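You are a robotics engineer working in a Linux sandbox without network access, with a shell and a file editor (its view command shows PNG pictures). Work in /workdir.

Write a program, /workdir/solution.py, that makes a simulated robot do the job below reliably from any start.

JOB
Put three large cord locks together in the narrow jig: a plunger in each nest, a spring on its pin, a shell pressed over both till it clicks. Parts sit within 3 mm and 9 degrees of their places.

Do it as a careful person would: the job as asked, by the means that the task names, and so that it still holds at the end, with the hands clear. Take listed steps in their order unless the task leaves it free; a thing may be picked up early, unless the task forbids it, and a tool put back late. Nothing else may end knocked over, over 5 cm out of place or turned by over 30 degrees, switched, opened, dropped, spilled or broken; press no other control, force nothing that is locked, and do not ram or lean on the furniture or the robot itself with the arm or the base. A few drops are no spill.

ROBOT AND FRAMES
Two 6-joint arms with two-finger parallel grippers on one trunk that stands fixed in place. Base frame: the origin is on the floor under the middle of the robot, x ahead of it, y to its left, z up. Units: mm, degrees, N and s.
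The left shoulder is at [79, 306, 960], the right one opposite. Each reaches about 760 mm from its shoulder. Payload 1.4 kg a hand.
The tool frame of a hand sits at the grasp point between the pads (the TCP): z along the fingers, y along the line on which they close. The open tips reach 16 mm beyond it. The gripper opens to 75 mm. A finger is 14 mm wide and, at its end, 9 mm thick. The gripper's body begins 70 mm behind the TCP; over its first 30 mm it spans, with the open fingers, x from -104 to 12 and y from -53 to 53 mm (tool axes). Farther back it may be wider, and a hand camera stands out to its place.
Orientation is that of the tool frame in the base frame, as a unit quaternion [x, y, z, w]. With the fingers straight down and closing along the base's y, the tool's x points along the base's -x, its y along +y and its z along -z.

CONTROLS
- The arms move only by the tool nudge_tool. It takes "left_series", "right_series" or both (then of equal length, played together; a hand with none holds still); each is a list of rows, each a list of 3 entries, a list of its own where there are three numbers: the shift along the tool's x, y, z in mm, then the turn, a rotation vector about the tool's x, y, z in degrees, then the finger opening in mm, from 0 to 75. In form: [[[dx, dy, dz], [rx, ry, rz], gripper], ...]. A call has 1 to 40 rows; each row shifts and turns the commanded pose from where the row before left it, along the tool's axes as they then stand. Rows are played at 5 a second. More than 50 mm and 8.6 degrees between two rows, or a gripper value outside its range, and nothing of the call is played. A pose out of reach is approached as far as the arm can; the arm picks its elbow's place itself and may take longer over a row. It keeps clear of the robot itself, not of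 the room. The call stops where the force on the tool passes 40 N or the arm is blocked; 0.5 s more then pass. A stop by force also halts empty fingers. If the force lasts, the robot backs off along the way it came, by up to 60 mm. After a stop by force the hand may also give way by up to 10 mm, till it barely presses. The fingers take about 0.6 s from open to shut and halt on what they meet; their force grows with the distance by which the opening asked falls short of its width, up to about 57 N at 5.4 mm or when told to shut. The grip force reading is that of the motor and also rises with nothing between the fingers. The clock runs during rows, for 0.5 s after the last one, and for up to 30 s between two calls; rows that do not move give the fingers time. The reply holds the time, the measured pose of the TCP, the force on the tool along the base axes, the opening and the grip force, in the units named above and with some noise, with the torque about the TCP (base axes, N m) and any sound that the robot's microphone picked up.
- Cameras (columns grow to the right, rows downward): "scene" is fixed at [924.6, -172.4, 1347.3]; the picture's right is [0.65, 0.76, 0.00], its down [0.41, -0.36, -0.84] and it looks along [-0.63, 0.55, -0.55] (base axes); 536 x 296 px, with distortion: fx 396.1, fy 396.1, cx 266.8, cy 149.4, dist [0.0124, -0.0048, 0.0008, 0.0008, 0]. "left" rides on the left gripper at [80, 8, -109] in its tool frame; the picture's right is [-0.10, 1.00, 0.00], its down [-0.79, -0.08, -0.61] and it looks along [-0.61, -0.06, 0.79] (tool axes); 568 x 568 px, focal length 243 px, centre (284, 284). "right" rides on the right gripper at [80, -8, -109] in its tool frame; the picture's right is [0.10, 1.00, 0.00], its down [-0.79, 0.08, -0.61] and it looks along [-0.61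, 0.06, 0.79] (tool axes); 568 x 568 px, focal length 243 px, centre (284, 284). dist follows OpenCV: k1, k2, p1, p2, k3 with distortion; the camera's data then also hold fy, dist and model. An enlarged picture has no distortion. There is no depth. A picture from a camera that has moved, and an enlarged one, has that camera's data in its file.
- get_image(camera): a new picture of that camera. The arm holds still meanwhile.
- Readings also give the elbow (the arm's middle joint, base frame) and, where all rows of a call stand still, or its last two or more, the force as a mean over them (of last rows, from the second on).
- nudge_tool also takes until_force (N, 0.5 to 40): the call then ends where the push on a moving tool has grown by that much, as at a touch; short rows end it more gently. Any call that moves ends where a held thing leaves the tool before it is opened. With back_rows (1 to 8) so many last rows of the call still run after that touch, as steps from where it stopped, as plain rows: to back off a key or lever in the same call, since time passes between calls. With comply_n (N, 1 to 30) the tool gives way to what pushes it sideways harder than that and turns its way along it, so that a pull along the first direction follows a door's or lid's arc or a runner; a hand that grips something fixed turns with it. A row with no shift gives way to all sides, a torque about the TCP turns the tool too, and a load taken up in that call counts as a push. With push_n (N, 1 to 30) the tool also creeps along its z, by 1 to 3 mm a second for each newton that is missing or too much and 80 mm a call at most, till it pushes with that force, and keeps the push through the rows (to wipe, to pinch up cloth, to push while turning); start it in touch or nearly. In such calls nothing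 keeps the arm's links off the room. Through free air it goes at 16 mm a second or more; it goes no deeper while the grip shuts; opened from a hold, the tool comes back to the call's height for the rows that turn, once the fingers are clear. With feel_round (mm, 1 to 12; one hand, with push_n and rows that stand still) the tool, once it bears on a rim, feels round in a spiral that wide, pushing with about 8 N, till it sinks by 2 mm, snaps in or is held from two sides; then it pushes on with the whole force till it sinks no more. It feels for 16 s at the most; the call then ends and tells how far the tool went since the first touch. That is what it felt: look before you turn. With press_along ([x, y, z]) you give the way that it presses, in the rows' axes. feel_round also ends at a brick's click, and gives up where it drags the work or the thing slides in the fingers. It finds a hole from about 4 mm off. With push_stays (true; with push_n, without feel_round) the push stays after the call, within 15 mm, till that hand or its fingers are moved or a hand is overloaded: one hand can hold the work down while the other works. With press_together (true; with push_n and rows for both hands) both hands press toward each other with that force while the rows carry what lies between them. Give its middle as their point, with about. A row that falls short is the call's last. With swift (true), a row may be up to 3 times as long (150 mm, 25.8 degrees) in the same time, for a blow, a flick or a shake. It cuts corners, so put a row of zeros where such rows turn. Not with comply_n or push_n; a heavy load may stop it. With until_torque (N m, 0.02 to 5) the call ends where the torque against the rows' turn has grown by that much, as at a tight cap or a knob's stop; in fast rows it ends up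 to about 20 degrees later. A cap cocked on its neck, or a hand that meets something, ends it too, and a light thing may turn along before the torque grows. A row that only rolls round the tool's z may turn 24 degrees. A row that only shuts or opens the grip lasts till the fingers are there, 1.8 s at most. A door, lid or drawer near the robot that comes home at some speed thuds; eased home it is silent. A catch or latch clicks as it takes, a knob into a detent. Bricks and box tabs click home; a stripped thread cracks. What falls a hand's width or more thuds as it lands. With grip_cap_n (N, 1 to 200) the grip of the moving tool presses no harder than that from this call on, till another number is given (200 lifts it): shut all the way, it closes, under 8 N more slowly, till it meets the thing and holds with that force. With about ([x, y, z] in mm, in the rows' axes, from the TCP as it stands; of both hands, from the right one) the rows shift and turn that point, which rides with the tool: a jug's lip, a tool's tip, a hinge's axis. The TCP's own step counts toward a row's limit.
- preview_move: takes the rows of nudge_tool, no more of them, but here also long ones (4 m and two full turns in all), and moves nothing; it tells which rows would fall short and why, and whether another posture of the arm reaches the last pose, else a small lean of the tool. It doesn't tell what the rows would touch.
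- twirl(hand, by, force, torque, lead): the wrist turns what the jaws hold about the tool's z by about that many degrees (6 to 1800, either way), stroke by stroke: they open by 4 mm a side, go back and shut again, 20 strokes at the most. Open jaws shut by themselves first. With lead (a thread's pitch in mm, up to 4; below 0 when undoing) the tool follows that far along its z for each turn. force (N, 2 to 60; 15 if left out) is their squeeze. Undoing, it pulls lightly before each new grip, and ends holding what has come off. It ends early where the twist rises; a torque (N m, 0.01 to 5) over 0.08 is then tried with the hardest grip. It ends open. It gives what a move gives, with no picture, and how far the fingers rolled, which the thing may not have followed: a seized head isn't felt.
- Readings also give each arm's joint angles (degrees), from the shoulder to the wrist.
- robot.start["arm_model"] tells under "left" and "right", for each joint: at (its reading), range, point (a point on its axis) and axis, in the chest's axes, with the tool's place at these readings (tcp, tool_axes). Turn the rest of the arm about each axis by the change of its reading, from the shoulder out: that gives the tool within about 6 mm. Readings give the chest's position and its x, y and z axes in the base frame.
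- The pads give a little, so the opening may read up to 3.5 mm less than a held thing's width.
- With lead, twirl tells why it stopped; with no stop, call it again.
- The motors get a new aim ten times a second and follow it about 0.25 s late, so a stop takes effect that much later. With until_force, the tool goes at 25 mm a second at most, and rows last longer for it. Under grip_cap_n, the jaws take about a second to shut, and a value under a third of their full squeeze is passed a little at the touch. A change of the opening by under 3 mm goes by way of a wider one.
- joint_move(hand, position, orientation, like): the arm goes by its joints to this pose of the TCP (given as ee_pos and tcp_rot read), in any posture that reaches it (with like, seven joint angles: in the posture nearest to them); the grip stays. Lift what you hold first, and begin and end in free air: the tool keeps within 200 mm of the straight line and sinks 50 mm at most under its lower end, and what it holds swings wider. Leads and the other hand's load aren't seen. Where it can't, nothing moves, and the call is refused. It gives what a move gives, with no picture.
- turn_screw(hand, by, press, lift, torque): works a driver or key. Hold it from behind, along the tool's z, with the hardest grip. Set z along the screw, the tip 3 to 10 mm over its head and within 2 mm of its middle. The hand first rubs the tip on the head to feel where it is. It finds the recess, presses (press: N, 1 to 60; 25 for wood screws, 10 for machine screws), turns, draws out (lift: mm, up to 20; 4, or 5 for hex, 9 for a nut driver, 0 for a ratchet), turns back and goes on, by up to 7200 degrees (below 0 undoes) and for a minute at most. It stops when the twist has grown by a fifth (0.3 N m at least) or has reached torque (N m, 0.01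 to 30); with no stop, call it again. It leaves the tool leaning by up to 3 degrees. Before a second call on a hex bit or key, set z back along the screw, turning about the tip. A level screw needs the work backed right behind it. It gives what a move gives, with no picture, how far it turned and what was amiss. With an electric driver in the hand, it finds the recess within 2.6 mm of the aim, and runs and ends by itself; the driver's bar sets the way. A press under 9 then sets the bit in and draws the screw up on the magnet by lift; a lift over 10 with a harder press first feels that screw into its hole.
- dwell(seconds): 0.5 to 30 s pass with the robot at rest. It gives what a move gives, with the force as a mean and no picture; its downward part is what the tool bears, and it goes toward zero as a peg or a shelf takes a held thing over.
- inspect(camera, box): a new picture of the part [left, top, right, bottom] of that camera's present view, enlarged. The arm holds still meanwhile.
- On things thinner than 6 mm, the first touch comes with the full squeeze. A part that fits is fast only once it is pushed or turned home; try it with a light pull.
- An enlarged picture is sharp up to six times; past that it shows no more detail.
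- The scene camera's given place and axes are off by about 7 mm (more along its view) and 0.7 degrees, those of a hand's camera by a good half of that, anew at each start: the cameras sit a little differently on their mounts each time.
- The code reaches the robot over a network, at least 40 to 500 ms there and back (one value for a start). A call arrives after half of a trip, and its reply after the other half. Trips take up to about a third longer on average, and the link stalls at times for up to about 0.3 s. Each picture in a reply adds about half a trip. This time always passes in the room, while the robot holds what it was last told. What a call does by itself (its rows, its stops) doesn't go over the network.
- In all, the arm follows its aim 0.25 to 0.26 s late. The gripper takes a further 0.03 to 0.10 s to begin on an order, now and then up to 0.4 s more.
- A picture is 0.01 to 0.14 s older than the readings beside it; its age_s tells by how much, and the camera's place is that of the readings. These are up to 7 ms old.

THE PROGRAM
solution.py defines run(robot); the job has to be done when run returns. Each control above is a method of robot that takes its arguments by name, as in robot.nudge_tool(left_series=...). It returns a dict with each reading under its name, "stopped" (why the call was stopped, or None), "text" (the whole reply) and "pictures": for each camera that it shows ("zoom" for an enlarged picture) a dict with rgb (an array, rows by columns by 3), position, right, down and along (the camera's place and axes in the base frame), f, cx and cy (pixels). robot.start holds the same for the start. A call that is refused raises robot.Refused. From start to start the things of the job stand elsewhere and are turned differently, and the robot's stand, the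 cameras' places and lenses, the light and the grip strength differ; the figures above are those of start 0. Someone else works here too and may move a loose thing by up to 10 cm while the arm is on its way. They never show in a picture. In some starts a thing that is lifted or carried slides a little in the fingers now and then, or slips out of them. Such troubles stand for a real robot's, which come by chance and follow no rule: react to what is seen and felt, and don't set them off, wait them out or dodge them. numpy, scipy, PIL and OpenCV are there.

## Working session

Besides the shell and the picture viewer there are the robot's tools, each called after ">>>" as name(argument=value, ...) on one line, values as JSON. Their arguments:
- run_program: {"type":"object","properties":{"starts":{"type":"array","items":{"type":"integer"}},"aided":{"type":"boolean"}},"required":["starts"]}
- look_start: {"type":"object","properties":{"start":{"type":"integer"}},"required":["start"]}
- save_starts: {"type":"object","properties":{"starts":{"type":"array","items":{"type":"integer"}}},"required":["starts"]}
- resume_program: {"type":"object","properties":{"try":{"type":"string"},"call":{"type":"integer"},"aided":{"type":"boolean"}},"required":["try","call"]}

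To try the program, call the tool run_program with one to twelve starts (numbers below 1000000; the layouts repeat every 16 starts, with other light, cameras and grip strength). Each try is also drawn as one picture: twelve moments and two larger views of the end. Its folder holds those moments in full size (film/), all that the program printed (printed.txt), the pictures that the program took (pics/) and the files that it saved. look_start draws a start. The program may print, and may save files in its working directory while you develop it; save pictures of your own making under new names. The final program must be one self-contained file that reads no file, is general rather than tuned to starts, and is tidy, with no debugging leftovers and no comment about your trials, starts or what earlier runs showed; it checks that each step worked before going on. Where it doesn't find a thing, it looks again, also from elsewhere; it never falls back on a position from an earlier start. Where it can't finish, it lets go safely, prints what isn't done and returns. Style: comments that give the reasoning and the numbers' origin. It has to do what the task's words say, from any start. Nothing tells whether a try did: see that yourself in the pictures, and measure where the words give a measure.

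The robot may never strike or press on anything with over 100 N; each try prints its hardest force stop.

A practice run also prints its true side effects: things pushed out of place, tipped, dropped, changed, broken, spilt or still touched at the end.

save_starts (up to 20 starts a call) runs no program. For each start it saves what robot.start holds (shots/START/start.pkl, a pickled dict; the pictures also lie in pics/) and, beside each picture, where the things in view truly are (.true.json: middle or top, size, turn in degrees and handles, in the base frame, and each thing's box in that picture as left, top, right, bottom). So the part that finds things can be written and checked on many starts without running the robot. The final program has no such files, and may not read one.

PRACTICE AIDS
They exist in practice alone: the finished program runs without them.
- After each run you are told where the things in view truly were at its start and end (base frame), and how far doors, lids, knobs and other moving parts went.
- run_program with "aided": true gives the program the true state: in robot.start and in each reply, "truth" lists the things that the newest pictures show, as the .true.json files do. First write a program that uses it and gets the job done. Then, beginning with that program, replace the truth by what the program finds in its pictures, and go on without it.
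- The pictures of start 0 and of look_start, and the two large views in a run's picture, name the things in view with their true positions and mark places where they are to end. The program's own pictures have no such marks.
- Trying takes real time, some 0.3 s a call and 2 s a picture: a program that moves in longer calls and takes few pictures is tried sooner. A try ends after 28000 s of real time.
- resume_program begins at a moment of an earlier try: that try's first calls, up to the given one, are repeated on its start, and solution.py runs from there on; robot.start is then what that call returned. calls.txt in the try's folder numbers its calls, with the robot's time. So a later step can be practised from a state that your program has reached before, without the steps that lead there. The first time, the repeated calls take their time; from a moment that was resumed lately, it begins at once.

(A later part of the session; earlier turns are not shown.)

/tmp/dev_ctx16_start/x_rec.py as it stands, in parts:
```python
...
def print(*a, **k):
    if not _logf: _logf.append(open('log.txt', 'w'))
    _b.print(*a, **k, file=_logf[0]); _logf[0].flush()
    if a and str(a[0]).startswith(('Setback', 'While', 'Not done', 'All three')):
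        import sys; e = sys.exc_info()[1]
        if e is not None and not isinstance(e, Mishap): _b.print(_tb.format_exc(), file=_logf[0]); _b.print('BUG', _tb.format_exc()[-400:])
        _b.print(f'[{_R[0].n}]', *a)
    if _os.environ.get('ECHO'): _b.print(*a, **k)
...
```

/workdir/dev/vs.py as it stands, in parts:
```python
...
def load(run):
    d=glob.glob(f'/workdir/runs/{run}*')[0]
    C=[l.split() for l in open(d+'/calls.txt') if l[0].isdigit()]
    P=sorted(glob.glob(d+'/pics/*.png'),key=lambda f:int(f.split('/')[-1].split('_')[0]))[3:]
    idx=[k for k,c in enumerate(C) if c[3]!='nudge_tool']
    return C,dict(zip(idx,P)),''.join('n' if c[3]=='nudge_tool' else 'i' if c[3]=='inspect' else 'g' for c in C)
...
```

```bash
cd /workdir/dev; cat p90_plan.py; cat p7_space.py
```

```text
# ----------------------------------------------------------------------------
# Choosing grasps.
# ----------------------------------------------------------------------------
PLAY = 3.0                                    # between each open finger and the part, as a rule
REGRASP = 4.0                                 # the cost of setting a part down on the way
DRAG = 28.0                                   # the soft arm lags by up to 8 mm of this
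BARE_HAND = hand_shape(10)


@functools.cache
def grasps(kind):
    """All the clean ways to hold a kind: the tool's poses in the part's frame, the widths, and costs."""
    found, thin = [], X if kind is SPRING else Y
    for axis, aim, cost, turns in kind.grips:
        for turn in turns * DEG:
            along = rot(axis * turn) @ (X if axis[2] else Z)
            R = np.c_[np.cross(axis, along), axis, along]
            width = 2 * kind.half @ np.abs(axis)
            found.append((pose(R, aim - along * (FINGER_TIP - kind.bite)), width, cost))
            # A part that lies flat is taken with a corner of the pads, which just touches the table.
            down = thin * np.sign(along @ thin)
            if along @ down > 0.5 and abs(axis @ thin) < 0.5:
                corner = np.array([np.clip(40 * R[:, 0] @ down, -5.5, 5.5), 0, FINGER_TIP])
                lowest = max(down @ R @ [x, 0, z] for z, *sides, _ in FINGER_BULK[-2:] for x in sides)
                depth = min(kind.half @ np.abs(thin) - 0.1, 5.0)
                origin = aim - R @ (corner * [0.5, 0, 1] - 0.8 * depth * Z)
                found.append((pose(R, origin + down * (depth - lowest - origin @ down)), width, cost + 0.6))
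    return tuple(np.array(column) for column in zip(*found))


def ramp(value, free, worst, cost, give=0.0):
    """No cost at `free`, growing to `cost` at `worst`, and not allowed beyond, but for a share `give`."""
    share = np.maximum((value - free) / (worst - free), 0)
    return np.where(share > 1 + give, np.inf, cost * share ** 2)


def tool_costs(arm, tools, widths, space, eye, give=0.0, play=PLAY, shut=np.inf):
    """What it costs an arm to work with its tool at each of these poses, which lie close together.

    The fingers open by `play` from their widths, and may close as far as `shut`.
    """
    costs = ramp(np.abs(tools[:, 2, 1]), 0.12, 0.6, 20) + ramp(tools[:, 2, 2], -0.75, -0.3, 3.5, give)
    point = (tools @ [0, 0, FINGER_TIP, 1]).mean(0)[:3]
    # A typical posture tells how the readings will be off there.
    out = unit((point - arm.chain.points[0]) * [1, 1, 0])
    typical = arm.chain.inverse(pose(np.c_[-out, np.cross(Z, out), -Z] @ rot(-0.4 * Y), point))[0]
    offset = arm.error.predict(typical, arm.travel + 100)[0]
    live = np.nonzero(costs < np.inf)[0]
    for rise in (40, 0):
        read = tools[live]
        read[:, :3, :3] = rot(-offset[3:]) @ read[:, :3, :3]
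        read[:, :3, 3] += rise * Z - offset[:3]
        q, room = arm.chain.inverse(read)
        # With the elbow bent by less than 30 degrees the force reading runs wild.
        costs[live] += ramp(room / DEG, 15, 3, 1.5, give) + ramp(q[:, 2] / DEG, 50, 30, 1.5, give)
        keep = costs[live] < np.inf
        live, q = live[keep], q[keep]
    if len(live):
        tools, widths = tools[live], np.broadcast_to(widths, len(costs))[live]
        extra = ramp(space.links(arm.chain, q), 30, 5, 3, give)
        for width in np.unique(widths):
            inner = min(width, shut)
            floor, rest = space.hand(tools[widths == width], hand_balls(inner, play + (width - inner) / 2))
            extra[widths == width] += ramp(floor, 1.5, -0.4, 0.7, 4 * give) + ramp(rest, 7, 0.5, 4, give)
        # The hand's camera sees best from 55 degrees off the plumb line. The scene camera should
        # see the fingertips too, and from another side.
        sight = tools[:, :3, :3] @ unit([80, 0, -125])
        toward = unit(eye - point)
        extra += ((np.arccos(sight[:, 2]) / DEG - 52) / 35) ** 2 + 6 * np.maximum(sight @ toward - 0.75, 0)
        if point[2] < TABLE + 7.5:
            # Beyond the table's edge the hand's camera can sink so low that the edge hides a part that lies flat.
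            extra += np.clip(TABLE + 8 - tools[:, 2] @ arm.given_mount[:, 3], 0, 20)
        eyes = ((eye - tools[:, :3, 3])[:, None] @ tools[:, :3, :3])[:, 0]
        bones = arm.chain.skeleton(q)[:, 1:] - point
        bones = np.concatenate([bones, (bones[:, 1:] + bones[:, :-1]) / 2], 1)
        extra += 2.0 * (BARE_HAND.hides(eyes, np.array([0, 0, FINGER_TIP + 4]), 1.0)
                        | (np.linalg.norm(np.cross(bones, toward), axis=2).min(1) < 60))
        costs[live] += extra
    return costs


def grasp_costs(arm, kind, T, space, eye, give=0.0):
    """For each clean grasp of a part at T: what it costs this arm, and the best tool pose for it."""
    keys, widths, plain = grasps(kind)
    twins = T @ kind.twins
    if kind is SPRING:
        # It is never held by its lower end.
        twins = twins[twins[:, 2, 2] > -0.5]
    tools = twins[:, None] @ keys
    costs = tool_costs(arm, tools.reshape(-1, 4, 4), np.tile(widths, len(twins)), space, eye, give)
    costs = costs.reshape(len(twins), -1) + plain
    return costs.min(0), tools[costs.argmin(0), np.arange(len(keys))]


def pinches(part, random, count=4000):
    """Rough ways to take a part that lies too awkwardly for a clean one: clean grasps, askew at random.

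    The closing pads square the part up, or at least hold it well enough to bring it into the open.
    Returns the tool's poses, the widths to clear, the clean grasps' poses and numbers, and costs.
    """
    kind = part.kind
    keys, widths, plain = grasps(kind)
    clean = (part.T @ kind.twins)[:, None] @ keys
    twin, key = np.nonzero((np.abs(clean[..., 2, 1]) < 0.15) & (clean[..., 2, 2] < -0.3))
    chosen = random.integers(len(key), size=count)
    clean, key, reach = clean[twin, key][chosen], key[chosen], max(0.5 * kind.half[0], 4.5)
    lean, yaw, slide, lift = random.uniform(-1, 1, (4, count)) * [[0.55], [0.8], [reach], [3]]
    lean *= random.random(count) < 0.6
    level = unit(np.cross(clean[:, :3, 1], Z))
    R = (Rotation.from_rotvec(yaw[:, None] * Z) * Rotation.from_rotvec(lean[:, None] * level)).as_matrix()
    tools = clean.copy()
    tools[:, :3, :3] = R @ clean[:, :3, :3]
    tools[:, :3, 3] += ((clean - tools)[:, :3, 2] * (FINGER_TIP - 3) + slide[:, None] * level
                        + np.maximum(lift, 0)[:, None] * Z)
    # Centre the fingers on the part, and see how much of it comes between the pads.
    corners = part.shape.corners
    bulk = np.concatenate([corners * [a, 1, b] if kind is not SPRING else corners * [1, 1, a * (2 * b - 1)]
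                           for a in (0.2, 0.5, 0.75, 1) for b in (0.2, 0.6, 1)])
    bulk = apply(part.T, bulk[random.choice(len(bulk), 300)])
    local = (bulk - tools[:, None, :3, 3]) @ tools[:, :3, :3]
    low, high = local[..., 1].min(1), local[..., 1].max(1)
    tools[:, :3, 3] += tools[:, :3, 1] * ((low + high) / 2)[:, None]
    between = (np.abs(local[..., 0]) < 5) & (local[..., 2] < FINGER_TIP - 1)
    caught = np.where(between, local[..., 1], -99).max(1) - np.where(between, local[..., 1], 99).min(1)
    good = (caught > 0.9 * widths[key]) & (between.mean(1) > 0.04)
    # Pads that meet a broad side askew may not square it up. A standing spring is round.
    askew = lean ** 2 + yaw ** 2 * (kind is not SPRING or abs(part.T[2, 2]) < 0.5)
    costs = plain[key] + askew * (6 + widths[key] / 2) + 0.4 * np.maximum(lift, 0) + (slide / reach) ** 2
    return tools[good], np.ceil(high - low)[good], clean[good], key[good], costs[good]


class Grasp:
    """How an arm is to take a part. `grip` is the tool's pose in the part's frame.

    The fingers must clear `span` by `play`. Shut, they stand `width` apart along `axis` of the part.
    """

    def __init__(self, cost, arm, part, tool, width, span=None, clean=None, play=PLAY):
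        self.cost, self.arm, self.part, self.width, self.play = cost, arm, part, width, play
        self.grip, self.span = inv(part.T) @ tool, span or width
        self.axis = part.T[:3, :3].T @ (tool if clean is None else clean)[:3, 1]
        self.rough = clean is not None
        self.stroke = None                    # if set, the shut fingers only drag the part so far


class Planner:
    """Plans how to bring a part of a kind to a nest, if need be by way of free spots on the mat."""

    def __init__(self, bench, kind, nest, without=()):
        self.bench, self.kind, self.nest, self.eye = bench, kind, nest, bench.scene.node.T[:3, 3]
        for self.give in (0.0, 0.15, 0.3):
            self.last = self.costs(self.seat(), bench.space(without, nest), self.give)
            if self.last.min() < np.inf:
                break

    def blocker(self):
        """The loose part that stands in the hand's way to the nest, if there is one."""
        loose = [p for p in self.bench.parts if p.nest is None]

        def cost(kept):
            return Planner(self.bench, self.kind, self.nest, [p for p in loose if p is not kept]).last.min()

        return max(loose, key=cost) if self.last.min() > cost(None) + 3 * REGRASP else None

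    def seat(self):
        return shift(0, 0, self.kind.drop) @ self.bench.seat(self.kind, self.nest)

    def costs(self, T, space, give=0.0):
        return np.concatenate([grasp_costs(arm, self.kind, T, space, self.eye, give)[0] for arm in self.bench.arms])

    def detours(self):
        """The stops, what is left to do from each, and what is left to do once the part is held by each grasp."""
        space, stops, table = self.bench.space(), [], []
        for spot in self.bench.free_spots():
            for rest, span in self.kind.rests:
                for yaw in np.arange(0, span, 22.5 * DEG):
                    stops.append(pose(rot(Z * yaw) @ rest, spot + Z * self.kind.height(rest)))
                    table.append(self.costs(stops[-1], space) + (rest[2, 2] < 0.5))
        table, onward = np.array(table).reshape(-1, len(self.last)), self.last
        for _ in range(4):
            left = (table + onward).min(1) + REGRASP
            onward = np.minimum(self.last, (table + left[:, None]).min(0, initial=np.inf))
        return stops, left, onward

    def grasp(self, parts, grudge):
        """The best way to take one of the parts, or None. grudge(arm, part, tools) gives further costs."""
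        firsts = []
        for part in parts:
            space = self.bench.space(without=[part], nest=part.nest)
            for k, arm in enumerate(self.bench.arms):
                costs, tools = grasp_costs(arm, self.kind, part.T, space, self.eye)
                firsts.append((k, part, costs + part.doubt + grudge(arm, part, tools), tools))

        def best(onward):
            totals = np.array([costs + onward.reshape(2, -1)[k] for k, _, costs, _ in firsts])
            row, key = np.unravel_index(totals.argmin(), totals.shape)
            k, part, _, tools = firsts[row]
            return Grasp(totals[row, key], self.bench.arms[k], part, tools[key], grasps(self.kind)[1][key])

        found = best(self.last)
        if found.cost >= 2 * REGRASP + self.last.min():
            found = best(self.detours[2])
        if found.cost > 7 * REGRASP + self.last.min():
            found = min([found, *(g for part in parts for g in self.pinch(part, grudge))], key=lambda g: g.cost)
        if found.cost > 15 * REGRASP + self.last.min():
            found = min([found, *(g for part in parts for g in self.drag(part, grudge))], key=lambda g: g.cost)
        return found if found.cost < np.inf else None

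    def pinch(self, part, grudge):
        """Yields the best rough ways to take a part, out of some batches."""
        space, random = self.bench.space(without=[part]), np.random.default_rng(0)
        for _ in range(8):
            tools, spans, clean, keys, plain = pinches(part, random)
            for arm, onward in zip(self.bench.arms, self.detours[2].reshape(2, -1)):
                for play, cost in ((PLAY, 3 * REGRASP), (1.5, 4 * REGRASP)):
                    costs = (plain + cost + part.doubt + grudge(arm, part, tools) + onward[keys]
                             + tool_costs(arm, tools, spans, space, self.eye, 0.1, play, 2 * part.kind.half[1]))
                    k = costs.argmin()
                    yield Grasp(costs[k], arm, part, tools[k], grasps(part.kind)[1][keys[k]], spans[k], clean[k], play)

    def drag(self, part, grudge, count=4000):
        """Yields for each arm the best of some random ways to draw a part into the open, with shut fingertips on it."""
        bench, random, tips = self.bench, np.random.default_rng(0), hand_balls(0)[0][0]
        space, top = bench.space(without=[part]), part.T[:3, 3] + Z * part.kind.height(part.T[:3, :3])
        for arm in bench.arms:
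            yaw, tilt, aside, way = random.uniform([-1, 0, -6, 0], [1, 1, 6, 2 * np.pi], (count, 4)).T
            tools = np.tile(np.eye(4), (count, 1, 1))
            R = tools[:, :3, :3] = Rotation.from_euler(
                'ZY', np.c_[heading(top - arm.chain.points[0]) + yaw, np.pi - tilt]).as_matrix()
            contact = tips[(R[:, 2] @ tips.T).argmin(1)] * [1, 0, 1] + aside[:, None] * Y
            tools[:, :3, 3] = top - (R @ contact[..., None])[..., 0]
            strokes = DRAG * np.c_[np.cos(way), np.sin(way), 0 * way]
            costs = 12 * REGRASP + self.last.min() + part.doubt + grudge(arm, part, tools) + (aside / 4) ** 2
            for share in (0, 0.5, 1):
                moved = tools.copy()
                moved[:, :3, 3] += share * strokes
                costs += tool_costs(arm, moved, 0, space, self.eye, 0.1, 0.5)
            # It should end clear of all, and nearer to the arm.
            ends = part.T[:3, 3] + strokes
            costs += (ramp(space.gaps(ends)[:, 1:].min(1), 35, 8, 12) + np.where(bench.allowed(ends), 0, np.inf)
                      + ramp(np.linalg.norm((ends - arm.chain.points[0])[:, :2], axis=1), 500, 700, 8))
            k = costs.argmin()
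            grasp = Grasp(costs[k], arm, part, tools[k], 0, play=0.5)
            grasp.stroke = strokes[k]
            yield grasp

    def target(self, arm, part, seat_cost):
        """Where to put a part as it is now held: its pose there, and whether that is its place in the nest."""
        def best(T, space):
            twins = T @ part.kind.twins
            if part.kind is SPRING:
                # Its own ends are alike, but the fingers must be at the upper one.
                twins = twins[twins[:, 2, 2] * (inv(part.local) @ [0, 0, FINGER_TIP - 3, 1])[2] > -0.5]
            costs = tool_costs(arm, twins @ inv(part.local), round(arm.width + 1), space, self.eye, self.give + 0.2)
            return costs.min(), twins[costs.argmin()]

        cost, T = best(self.seat(), self.bench.space(nest=self.nest))
        found = cost + seat_cost, shift(0, 0, -self.kind.drop) @ T, True
        if found[0] >= 2 * REGRASP + self.last.min():
            space, (stops, left, _) = self.bench.space(), self.detours
            for stop, onward in zip(stops, np.minimum(left, 60)):
                if onward < found[0] and space.gaps(stop[:3, 3])[1:].min() > 25:
                    cost, T = best(stop, space)
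                    found = min(found, (cost + onward + (abs(T[2, 2]) < 0.5), T, False), key=lambda f: f[0])
        if found[0] == np.inf:
            raise Mishap(f'no place was found to put the {part.kind.name}')
        return found[1:]


def best_order(bench):
    """The leaflet's order, unless a finished lock would then stand in the hand's way."""
    eye = bench.scene.node.T[:3, 3]

    @functools.cache
    def cost(kind, nest, done):
        placed = [Part(k, bench.seat(k, n), None) for k, n in done]
        for part, (_, n) in zip(placed, done):
            part.nest = n
        space = bench.space(without=bench.parts, nest=nest, extra=placed)
        T = shift(0, 0, kind.drop) @ bench.seat(kind, nest)
        return min(40, *(grasp_costs(arm, kind, T, space, eye)[0].min() for arm in bench.arms))

    def total(order):
        return sum(cost(kind, nest, frozenset(order[:k])) for k, (kind, nest) in enumerate(order))

    leaflet = [(kind, 0) for kind in KINDS] + [(kind, nest) for kind in KINDS for nest in (1, 2)]
    # Near the end of its reach the hand cannot lean any other way, so the farthest nest must come first.
    hardest, far = max((cost(SHELL, nest, frozenset()), nest) for nest in (0, 2))
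    far_first = [(kind, nest) for nest in (far, 1, 2 - far) for kind in KINDS]
    return far_first if hardest > 5 or total(far_first) < total(leaflet) - 2 else leaflet


# ----------------------------------------------------------------------------
# Keeping clear of things.
# ----------------------------------------------------------------------------
def prism(T, x, y, z, pad=0.0):
    """The planes of a box that is carried down to the floor: what clears it may rise straight up."""
    planes = [[1, 0, 0, -x[1]], [-1, 0, 0, x[0]], [0, 1, 0, -y[1]], [0, -1, 0, y[0]], [0, 0, 1, -z[1]]]
    return (np.array(planes) - [0, 0, 0, pad]) @ inv(T)


def prism_round(node, pad=0.0):
    """The upright prism that holds a node's shape, turned like its flattest axis."""
    axes = node.T[:3, :3].T
    frame = pose(rot(Z * heading(axes[np.abs(axes[:, 2]).argmin()])), node.T[:3, 3])
    corners = apply(inv(frame) @ node.T, node.shape.corners)
    return prism(frame, *np.c_[corners.min(0), corners.max(0)], pad)


def outside(planes, points):
    return (np.asarray(points) @ planes[:, :3].T + planes[:, 3]).max(-1)


def leaflet_prism(T, pad):
    planes = [[1, 0, 0, -210], [-1, 0, 0, -210], [0, -0.867, 0.498, -83.7], [0, 0.988, 0.155, -95.3], [0, 0, 1, -265]]
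    return (np.array(planes) - [0, 0, 0, pad]) @ inv(T)


def cluster(points, radii):
    """Balls, with the middle and the radius of one that holds them all."""
    points = np.asarray(points, float)
    middle = (points.min(0) + points.max(0)) / 2
    return points, np.broadcast_to(radii, len(points)), middle, (np.linalg.norm(points - middle, axis=1) + radii).max()


# What a finger touches is stouter than it looks: felt on a table's edge, it widens in steps from a rounded end.
# Rows: the tool's z at a step, then the least and greatest x behind it and the outer face's distance from the pad.
FINGER_BULK = np.array([(-47, -91, 12, 26), (-30, -80, 7.5, 25), (-11.5, -51, 7.5, 17), (5.5, -32, 7, 10.5),
                        (14, -7, 7, 9.5), (17.4, -4.2, 4.2, 9)])


@functools.cache
def hand_balls(width, play=0.0):
    """The hand as clusters of balls, fingertips first, as each finger opens by `play` from a width.

    The eyes guide only the fingertips, so farther back the radii grow by what 1.5 degrees would make.
    The last cluster is the wrist.
    """
    groups = []
    for stations in ((17.4, 14, 10, 5.5), (0, -6, -11.5, -20), (-30, -38), (-47, -54)):
        points = []
        for z in stations:
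            _, back, front, outer = FINGER_BULK[np.searchsorted(FINGER_BULK[:, 0], z)]
            # Far from the tips there is more room to spare, so the balls may lie farther apart.
            apart = 5.5 if z > 0 else 8 if z > -25 else 13
            sides = width / 2 + np.linspace(0, outer + play, int((outer + play) / apart) + 2)
            points.append(grid(np.linspace(back, front, int((front - back) / apart) + 1 + (z > 5.5)),
                               np.r_[sides, -sides], [z]))
        groups.append(np.concatenate(points))
    for x in ((-104, -90, -75), (-60, -46, -32), (-17, -3, 12)):
        groups.append(np.r_[grid(x, np.linspace(-53, 53, 9), [-62]), grid(x[::2], [-53, 0, 53], [-100])])
    # The camera's underside was felt on the table, at leans from 55 to 72 degrees.
    camera = np.array([(x, y, z, r) for y in (-9, 9) for x, z, r in (
        (79, -129, 22), (85, -113, 10), (92, -118, 10), (96, -126, 10), (72, -111, 14), (55, -112, 15),
        (30, -115, 15))])
    return [cluster(p, 0.026 * np.maximum(np.hypot(p[:, 0], p[:, 2] - FINGER_TIP) - 8, 0)) for p in groups] + [
        cluster(camera[:, :3], camera[:, 3]), cluster([[-44, 0, z] for z in (-120, -150, -180)], 46)]


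class Space:
    """The room's obstacles as convex prisms. Floors are those that fingertips may come close to."""

    def __init__(self, floors, others):
        self.floors, self.planes = len(floors), np.array([*floors, *others])

    def gaps(self, points):
        """(..., 3) -> (..., obstacle): distance from each, a little low near its edges."""
        return functools.reduce(np.maximum, (points @ p[:, :3].T + p[:, 3] for p in self.planes.transpose(1, 0, 2)))

    def hand(self, tools, clusters, enough=8.0):
        """For tool poses (n, 4, 4): how far the fingertips stay off the floors, and all else off all.

        Distances beyond `enough` are given as that.
        """
        least = np.full((2, len(tools)), float(enough))
        for k, (points, radii, middle, reach) in enumerate(clusters):
            i, j = np.nonzero(self.gaps(tools[:, :3, :3] @ middle + tools[:, :3, 3]) < reach + enough)
            planes = self.planes[j] @ tools[i]
            gaps = functools.reduce(np.maximum, (p[:, :3] @ points.T + p[:, 3:] for p in planes.transpose(1, 0, 2)))
            np.minimum.at(least, (((j >= self.floors) | (k > 0)).astype(int), i), (gaps - radii).min(1))
        return least

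    def links(self, chain, q):
        """How far the forearm and the wrist stay off all, for joint angles (n, 6)."""
        _, elbow, fore, wrist = np.moveaxis(chain.skeleton(q), 1, 0)
        return self.gaps(np.array([elbow, (elbow + fore) / 2, (elbow + 3 * fore) / 4, fore, wrist])).min((0, 2)) - 55


# Out of the way of the other arm and of the scene camera: drawn in, raised and turned outward.
PARKED = {'left': np.array([-50, -10, 95, 78, 90, 0]) * DEG, 'right': np.array([-50, -10, 95, 78, 90, 0]) * DEG}


def joint_line(chain, a, b, pace):
    """Joint angles evenly from a to b, so that the tool goes about `pace` mm a row."""
    far = norm(chain.forward(a)[:3, 3] - chain.forward(b)[:3, 3])
    count = int(max(far / pace, np.abs(b - a).max() / (0.2 * pace * DEG))) + 1
    return a + (b - a) * np.linspace(0, 1, count + 1)[1:, None]


def route(arm, goal, space, load=None, pace=30.0):
    """Joint readings that take the arm to the readings `goal`: up, across and down, as low as is safe."""
    chain = arm.chain
    balls = hand_balls(round(max(arm.width, arm.opening)))
    if load is not None:
        balls = balls + [cluster(apply(load.local, box(*load.kind.half)), 1.0)]

    def raised(q, z):
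        T = chain.forward(q)
        rise = max(z - T[2, 3], 0)
        steps = np.linspace(0, rise, int(rise / (0.6 * pace)) + 2)
        path, room = chain.inverse(np.array([shift(0, 0, s) @ T for s in steps]))
        return path[:max(int(np.cumprod(room > 2 * DEG).sum()), 1)]

    def clearance(path):
        tools = np.array([nudged(chain.forward(q), arm.offset) for q in path])
        return min(space.hand(tools, balls, 15).min(), space.links(chain, path).min())

    best = None
    for z in TABLE + np.array([45, 60, 80, 105, 140, 190, 250]):
        up, down = raised(arm.q, z), raised(goal, z)[::-1]
        drawn_in = [np.r_[q[0], PARKED[arm.hand][1:]] for q in (up[-1], down[0])]
        for stops in [[]] + ([drawn_in[:1], drawn_in[1:], drawn_in] if z > TABLE + 100 else []):
            corners = [up[-1], *stops, down[0]]
            room = min(clearance(np.r_[[a], joint_line(chain, a, b, 10)]) for a, b in zip(corners, corners[1:]))
            # Corners are cut by a few mm on the move, so the arm rests for a row at each.
            across = [q for a, b in zip(corners, corners[1:]) for q in (a, *joint_line(chain, a, b, pace))]
            path = [*up[1:], *across, *down]
            if room >= 12:
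                return path
            if best is None or room > best[0]:
                best = room, path
    # Beside something tall the hand may have little room from the outset: the way must not make that worse.
    return best[1] if best[0] > min(3, clearance(np.array([up[-1], down[0]])) - 1) else None
```

```bash
cd /workdir/dev; cat t36.py; cat w13.py; cat vq.py; sed -n 1,60p vs.py; cat ../runs/042_start108/calls.txt | cut -c1-110 | sed -n '360,400p'
```

```text
from env import *
import time,os
BN=pickle.load(open('bench.pkl','rb')); TR=pickle.load(open('truth.pkl','rb'))
WORLDS=pickle.load(open('worlds.pkl','rb'))
class Fake:
    def __init__(s,st): s.start=st
def world(k):
    st,Jt=WORLDS[k]; b=BN[k]; job=Job(Fake(st)); B=job.bench; C=shift(float(os.environ.get('FAR',0))*unit((Jt[:3,3]-[60,0,0])*[1,1,0])); J=C@Jt; D=J@inv(b['jig']); b={n:D@b[n] for n in ('cam','board','leaflet')}
    B.scene.node.reset(b['cam'],None); B.jig=Node(J,JIG); B.board=Node(b['board'],BOARD); B.leaflet=Node(b['leaflet'],LEAFLET)
    f=[Node(J,block(*SIDEBOARD)),Node(J@NEXT_LEAFLET,LEAFLET),B.leaflet]; B.blockers+=f; B.furniture+=f
    for a in B.arms: a.sync(a.chain.forward(PARKED[a.hand]))
    for t in TR[k]:
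        kind=[x for x in KINDS if x.name in t['name']][0]; Rz=rot(Z*t['yaw']*DEG); c=np.array(t['centre'])
        rest=np.eye(3) if t['tilt']<20 else rot(Y*np.pi/2) if kind is PLUNGER and c[2]>754 else rot(X*np.pi/2)
        if t['tilt']>20 and kind is SPRING: Rz=rot(Z*(t['yaw']+90)*DEG)
        c[2]=(749 if t['foot_top_z'][0]>745 else 740)+kind.height(rest); B.parts.append(Part(kind,C@pose(Rz@rest,c),spread(1,1)))
    return job
def tilt(T): return np.arccos(-T[2,2])/DEG
def play(job):
    B=job.bench; t0=time.time(); order=best_order(B); print(''.join(k.name[1]+str(n) for k,n in order),f'[{time.time()-t0:.0f}s]',end=' ')
    for kind,nest in order:
        for _ in range(5):
            t0=time.time(); P=Planner(B,kind,nest); parts=B.loose(kind); bl=P.blocker() if P.last.min()>3*REGRASP else None
            if bl: parts=[bl]; P=Planner(B,bl.kind,nest,parts); print('BLOCKER',bl.kind.name,end=' ')
            g=P.grasp(parts,job.grudge)
            if g and g.stroke is not None:
                p=g.part; Ti=inv(B.jig.T); tool=p.T@g.grip; print('SHOVE',g.arm.hand,f'c{g.cost:.0f} tilt {tilt(tool):.0f}','tip',(Ti[:3,:3]@(apply(tool,16*Z)-p.T[:3,3])).round(1),'stroke',(Ti[:3,:3]@g.stroke).round(),f'[{time.time()-t0:.0f}s]',end=' | '); p.reset(shift(g.stroke*0.4)@p.T,spread(1,1)); continue
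            if g is None:
                print('NO PLAN',kind.name,nest,'last',P.last.min().round(1),end=' | '); p=B.loose(kind)[0]; p.reset(B.seat(kind,nest),None); p.nest=nest; break
            p,arm=g.part,g.arm; tool=p.T@g.grip; hold=inv(g.grip)
            if g.rough:
                across=hold[:3,:3]@g.axis; hold=pose(swing(across,Y*np.sign(across[1]))@hold[:3,:3],hold[:3,3]*[1,0,1])
            p.parent=arm.tool; p.reset(hold,None); arm.width=g.width
            try: T,final=P.target(arm,p,0 if p.kind is kind else np.inf)
            except Mishap as e: print('NO TARGET',end=' | '); T,final=B.seat(kind,nest),True
            print(f'{kind.name[:2]}{nest}{"" if final else "*"}{"R" if g.rough else ""}:{arm.hand[0]}{"xyz"[np.abs(g.axis).argmax()]} {tilt(tool):.0f}/{tilt(T@inv(hold)):.0f} c{g.cost:.0f}'+(f' [{time.time()-t0:.0f}s]' if time.time()-t0>5 else ''),end=' | ')
            p.parent=None; p.reset(T,spread(1,1))
            if final: p.nest=nest; break
        else: print('LOOP',end=' | ')
    print(flush=True)
if __name__=='__main__':
  for k in map(int,sys.argv[1:]):
    print(k,end=': '); play(world(k))
from t36 import *
k=int(sys.argv[1]); job=world(k); B=job.bench
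flat=[p for p in B.parts if abs(p.T[2,2])<0.5 and p.T[2,3]<TABLE+7.5]
B.parts=flat+[p for p in B.parts if p.kind is SPRING]
for p in flat:
    P=Planner(B,p.kind,2)
    for n in range(3):
        g=P.grasp([p],job.grudge); T=p.T@g.grip
        print(k,p.kind.name,g.arm.hand,f'c{g.cost:.1f} tilt {tilt(T):.0f} axis',g.axis.round(1),'cam',(T[2]@g.arm.given_mount[:,3]-TABLE).round(),'rough',g.rough,flush=True); job.failed.append((g.arm,T))
import sys; from vs import *
run=sys.argv[1]; C,P,s=load(run); a,b=int(sys.argv[2]),int(sys.argv[3]); step=int(sys.argv[4]) if len(sys.argv)>4 else 1
ks=[k for k in P if a<=int(C[k][0])<=b]
if step>1: ks=[k for n,k in enumerate(ks) if (n//2)%step==0]
S=190 if len(ks)>35 else 230; cols=8 if len(ks)>35 else 7; ims=[]
for k in ks[:64]:
    im=cv2.imread(P[k]); h,w=im.shape[:2]; r=min(h,w)//2
    im=cv2.resize(im[h//2-r:h//2+r,w//2-r:w//2+r],(S,S),interpolation=cv2.INTER_AREA)
    cv2.putText(im,f'{C[k][0]} {C[k][1]}s',(3,14),0,0.45,(0,255,255),1); ims.append(im)
ims+=[np.zeros((S,S,3),np.uint8)]*(-len(ims)%cols)
cv2.imwrite(sys.argv[5] if len(sys.argv)>5 else '/workdir/pics/m.png',np.vstack([np.hstack(ims[k:k+cols]) for k in range(0,len(ims),cols)]))
print(len(ks))
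# the hand's and scene's zooms at the shell's first stage, for each press
import sys,glob,re,cv2,numpy as np,json
def load(run):
    d=glob.glob(f'/workdir/runs/{run}*')[0]
    C=[l.split() for l in open(d+'/calls.txt') if l[0].isdigit()]
    P=sorted(glob.glob(d+'/pics/*.png'),key=lambda f:int(f.split('/')[-1].split('_')[0]))[3:]
    idx=[k for k,c in enumerate(C) if c[3]!='nudge_tool']
    return C,dict(zip(idx,P)),''.join('n' if c[3]=='nudge_tool' else 'i' if c[3]=='inspect' else 'g' for c in C)
if __name__=='__main__':
  rows=[]
  for run in sys.argv[1:]:
    C,P,s=load(run); ims=[]
    for m in re.finditer('iin{5,}ii',s):
        k=m.start()-9
        if s[k:m.start()]!='iin'*3: continue
        for j in (k,k+1):
            im=cv2.imread(P[j]); h,w=im.shape[:2]; r=min(h,w)//(3 if j==k else 2)
            im=cv2.resize(im[h//2-r:h//2+r,w//2-r:w//2+r],(260,260),interpolation=cv2.INTER_AREA)
            cv2.putText(im,f'{run[4:]} {C[j][0]}',(3,14),0,0.5,(0,255,255),1); ims.append(im)
    print(run,len(ims)//2)
    ims=(ims+[np.zeros((260,260,3),np.uint8)]*8)[:max(6,len(ims))]
    rows.append(np.hstack(ims))
  W=max(r.shape[1] for r in rows)
  cv2.imwrite('/workdir/pics/m.png',np.vstack([np.pad(r,((0,0),(0,W-r.shape[1]),(0,0))) for r in rows]))
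360 678.6 s nudge_tool
361 681.3 s nudge_tool
362 681.5 s inspect
363 681.8 s inspect
364 685.7 s nudge_tool
365 688.4 s nudge_tool
366 691.2 s nudge_tool
367 691.4 s inspect
368 691.6 s inspect
369 697.4 s nudge_tool
370 697.5 s inspect
371 697.8 s inspect
372 701.0 s nudge_tool
373 703.5 s nudge_tool
374 703.7 s inspect
375 704.0 s inspect
376 713.1 s nudge_tool
377 713.3 s get_image
378 713.6 s inspect
379 714.1 s inspect
380 714.3 s inspect
381 714.6 s inspect
382 714.8 s inspect
383 715.0 s inspect
384 715.3 s inspect
385 715.5 s inspect
386 715.7 s inspect
387 716.0 s inspect
388 716.3 s inspect
389 733.7 s nudge_tool
390 733.9 s get_image
391 734.4 s inspect
392 734.6 s inspect
393 745.1 s nudge_tool
394 753.8 s nudge_tool
395 754.0 s get_image
396 754.5 s inspect
397 754.7 s inspect
398 762.0 s nudge_tool
399 762.2 s get_image
400 762.7 s inspect
```

```bash
cd /workdir/dev; cat ../runs/042_start108/calls.txt | cut -c1-110 | sed -n '400,620p' | awk '{printf "%s:%s:%s ", $1,$2,substr($4,1,3)}'; echo; ls ../runs/042_start108 ../runs/042_start108/film; OMP_NUM_THREADS=1 python vq.py 042_start108 376 450
```

```text
400:762.7:ins 401:762.9:ins 402:763.2:ins 403:773.5:nud 404:773.7:get 405:774.2:ins 406:774.5:ins 407:774.7:ins 408:799.1:nud 409:803.6:nud 410:803.8:get 411:804.4:ins 412:804.6:ins 413:804.9:ins 414:811.9:nud 415:812.1:get 416:812.7:ins 417:813.0:ins 418:813.2:ins 419:835.8:nud 420:844.2:nud 421:844.4:get 422:844.9:ins 423:845.2:ins 424:845.5:ins 425:845.8:ins 426:857.6:nud 427:863.8:nud 428:864.0:get 429:864.6:get 430:864.8:ins 431:865.1:ins 432:865.4:ins 433:869.6:nud 434:872.3:nud 435:872.5:ins 436:872.8:ins 437:877.0:nud 438:877.2:ins 439:877.4:ins 440:879.5:nud 441:882.0:nud 442:882.1:ins 443:882.4:ins 444:889.0:nud 445:889.3:get 446:889.8:ins 447:890.0:ins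 448:893.8:nud 449:894.0:ins 450:894.2:ins 451:898.3:nud 452:898.5:ins 453:898.7:ins 454:902.9:nud 455:905.6:nud 456:908.3:nud 457:911.0:nud 458:913.7:nud 459:913.9:ins 460:914.1:ins 461:919.5:nud 462:919.8:ins 463:920.0:ins 464:923.1:nud 465:925.6:nud 466:925.8:ins 467:926.0:ins 468:935.5:nud 469:935.7:get 470:935.9:ins 471:936.3:ins 472:936.5:ins 473:936.8:ins 474:937.0:ins 475:937.3:ins 476:937.5:ins 477:937.7:ins 478:938.0:ins 479:938.2:ins 480:938.5:ins 481:957.6:nud 482:957.7:get 483:958.2:ins 484:958.5:ins 485:973.5:nud 486:978.4:nud 487:978.6:get 488:979.2:ins 489:979.5:ins 490:979.7:ins 491:987.1:nud 492:987.3:get 493:987.9:ins 494:988.1:ins 495:988.4:ins 496:1024.5:nud 497:1032.7:nud 498:1032.8:get 499:1033.3:ins 500:1033.5:ins 501:1033.8:ins 502:1047.2:nud 503:1047.4:get 504:1047.7:ins 505:1048.1:ins 506:1048.3:ins 507:1048.5:ins 508:1048.8:ins 509:1049.0:ins 510:1049.3:ins 511:1049.5:ins 512:1049.7:ins 513:1050.0:ins 514:1050.3:ins 515:1069.6:nud 516:1069.8:get 517:1070.3:ins 518:1070.5:ins 519:1070.8:ins 520:1088.6:nud 521:1093.3:nud 522:1093.5:get 523:1094.1:ins 524:1094.4:ins 525:1094.7:ins 526:1104.7:nud 527:1104.9:get 528:1105.5:ins 529:1105.7:ins 530:1135.4:nud 531:1141.8:nud 532:1142.0:get 533:1142.2:ins 534:1142.7:ins 535:1142.9:ins 536:1143.2:ins 537:1143.4:ins 538:1143.7:ins 539:1143.9:ins 540:1144.2:ins 541:1144.4:ins 542:1144.6:ins 543:1144.9:ins 544:1176.2:nud 545:1176.4:get 546:1176.7:ins 547:1177.2:ins 548:1177.4:ins 549:1177.7:ins 550:1177.9:ins 551:1178.2:ins 552:1178.4:ins 553:1178.7:ins 554:1178.9:ins 555:1179.2:ins 556:1179.4:ins 557:1210.7:nud 558:1210.9:get 559:1211.2:ins 560:1211.7:ins 561:1211.9:ins 562:1212.2:ins 563:1212.4:ins 564:1212.7:ins 565:1212.9:ins 566:1213.1:ins 567:1213.4:ins 568:1213.6:ins 569:1213.9:ins 570:1243.8:nud 571:1243.9:get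 572:1244.2:ins 573:1244.6:ins 574:1244.9:ins 575:1245.2:ins 576:1245.4:ins 577:1245.7:ins 578:1245.9:ins 579:1246.1:ins 580:1246.4:ins 581:1246.6:ins 582:1246.8:ins 583:1278.2:nud 584:1278.3:get 585:1278.6:ins 586:1279.1:ins 587:1279.3:ins 588:1279.6:ins 589:1279.8:ins 590:1280.0:ins 591:1280.3:ins 592:1280.5:ins 593:1280.8:ins 594:1281.0:ins 595:1281.2:ins 596:1302.0:nud 597:1302.2:get 598:1302.8:get 599:1303.1:ins 600:1303.4:ins 601:1303.6:ins 602:1308.5:nud 603:1308.7:ins 604:1309.0:ins 605:1315.4:nud 606:1315.6:ins 607:1315.9:ins 608:1318.0:nud 609:1321.2:nud 610:1321.4:ins 611:1321.7:ins 612:1327.5:nud 613:1327.7:get 614:1328.3:ins 615:1328.6:ins 616:1332.9:nud 617:1335.6:nud 618:1335.8:ins 619:1336.1:ins 620:1340.4:nud 
../runs/042_start108:
calls.txt
film
film.png
pics
printed.txt
solution.py

../runs/042_start108/film:
00_0s.png
01_79s.png
02_221s.png
03_426s.png
04_713s.png
05_936s.png
06_1244s.png
07_1485s.png
08_1623s.png
09_1721s.png
10_1847s.png
11_1910s.png
55
```

View /workdir/pics/m.png

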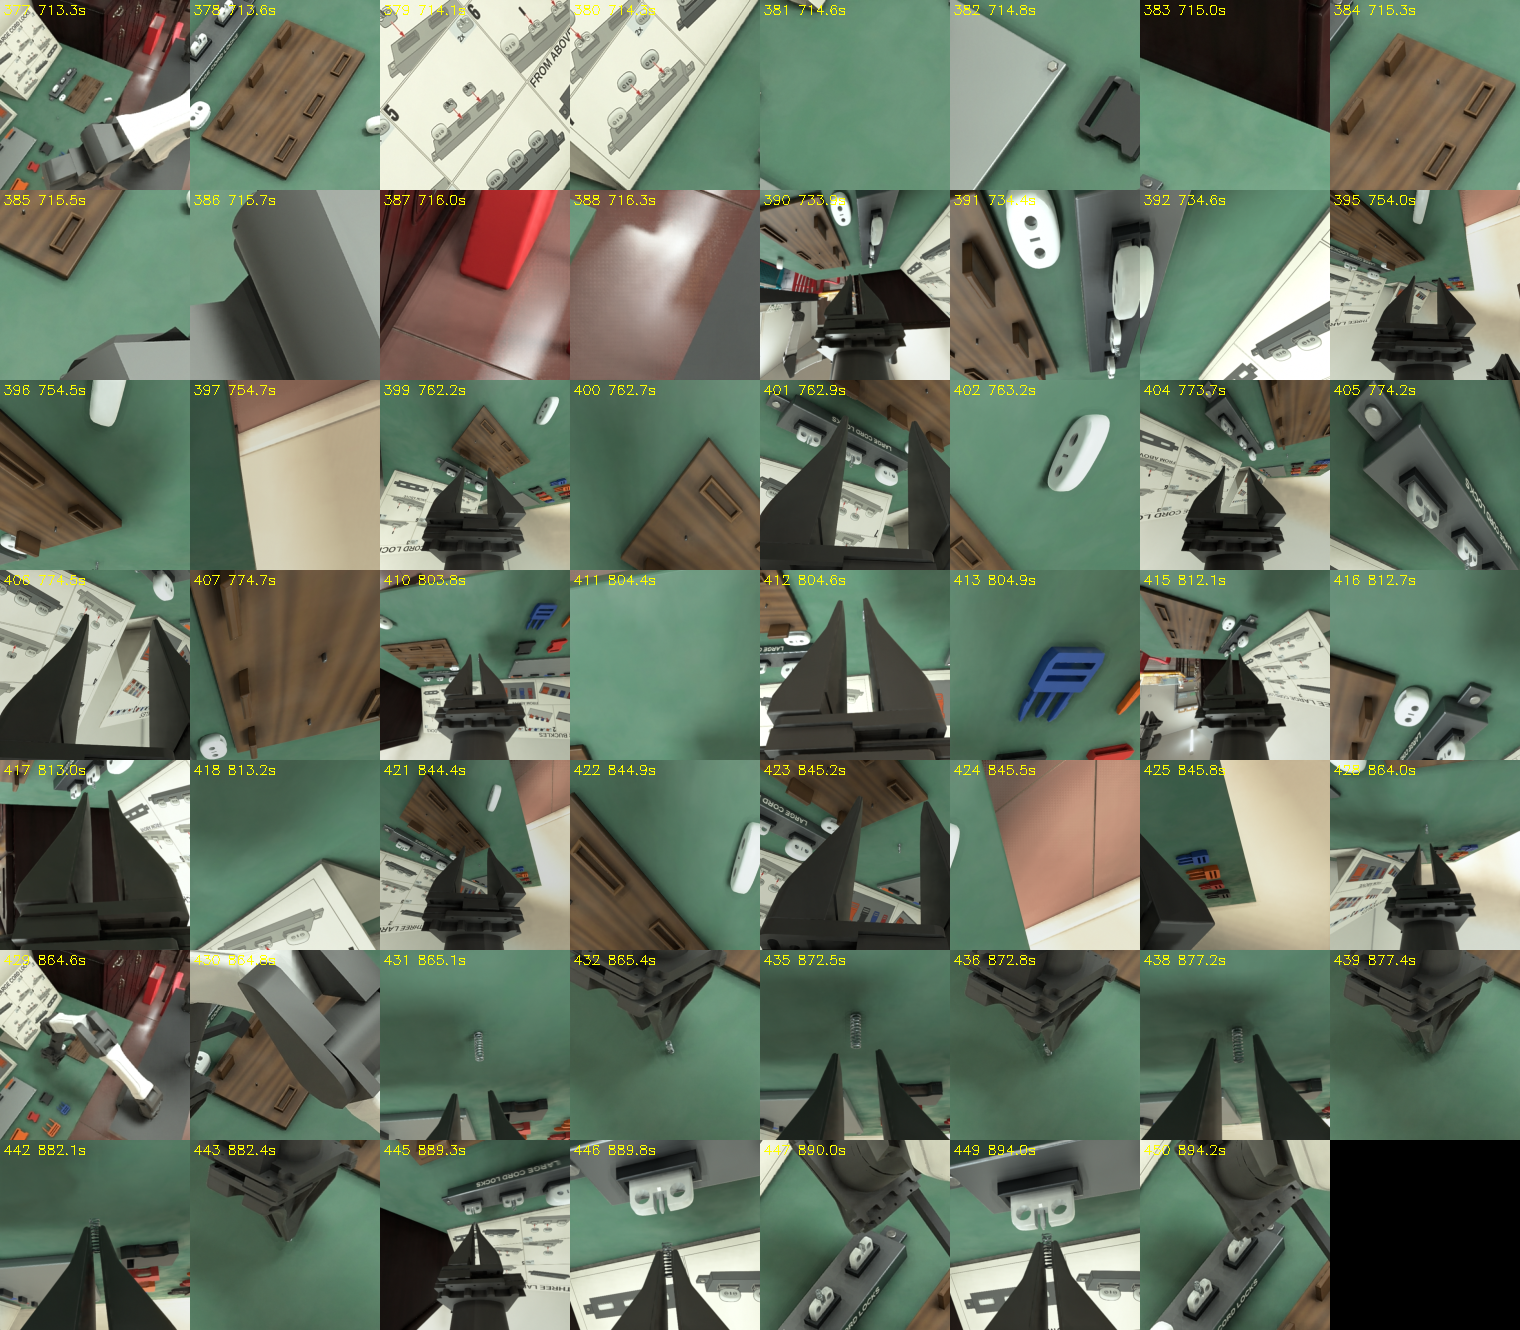

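```bash
cd /workdir/dev; OMP_NUM_THREADS=1 python vq.py 042_start108 468 560; python - <<'E'
import pickle
TR=pickle.load(open('truth.pkl','rb'))
for t in TR[12]: print(t['name'],t['centre'],t['tilt'],t['yaw'])
E
```

```text
77
large lock plunger [371.0, -52.0, 752.0] 0 -81.0
large lock plunger [379.0, 11.0, 752.0] 0 36.0
large lock plunger [524.0, -145.0, 752.0] 0 161.0
large lock shell [391.0, 192.0, 754.0] 7 -98.0
large lock shell [565.0, 174.0, 746.0] 90 91.0
large lock shell [342.0, 73.0, 754.0] 7 42.0
large lock spring [518.0, 286.0, 748.0] 0 -34.0
large lock spring [533.0, 214.0, 748.0] 0 24.0
large lock spring [557.0, -113.0, 748.0] 0 78.0
```

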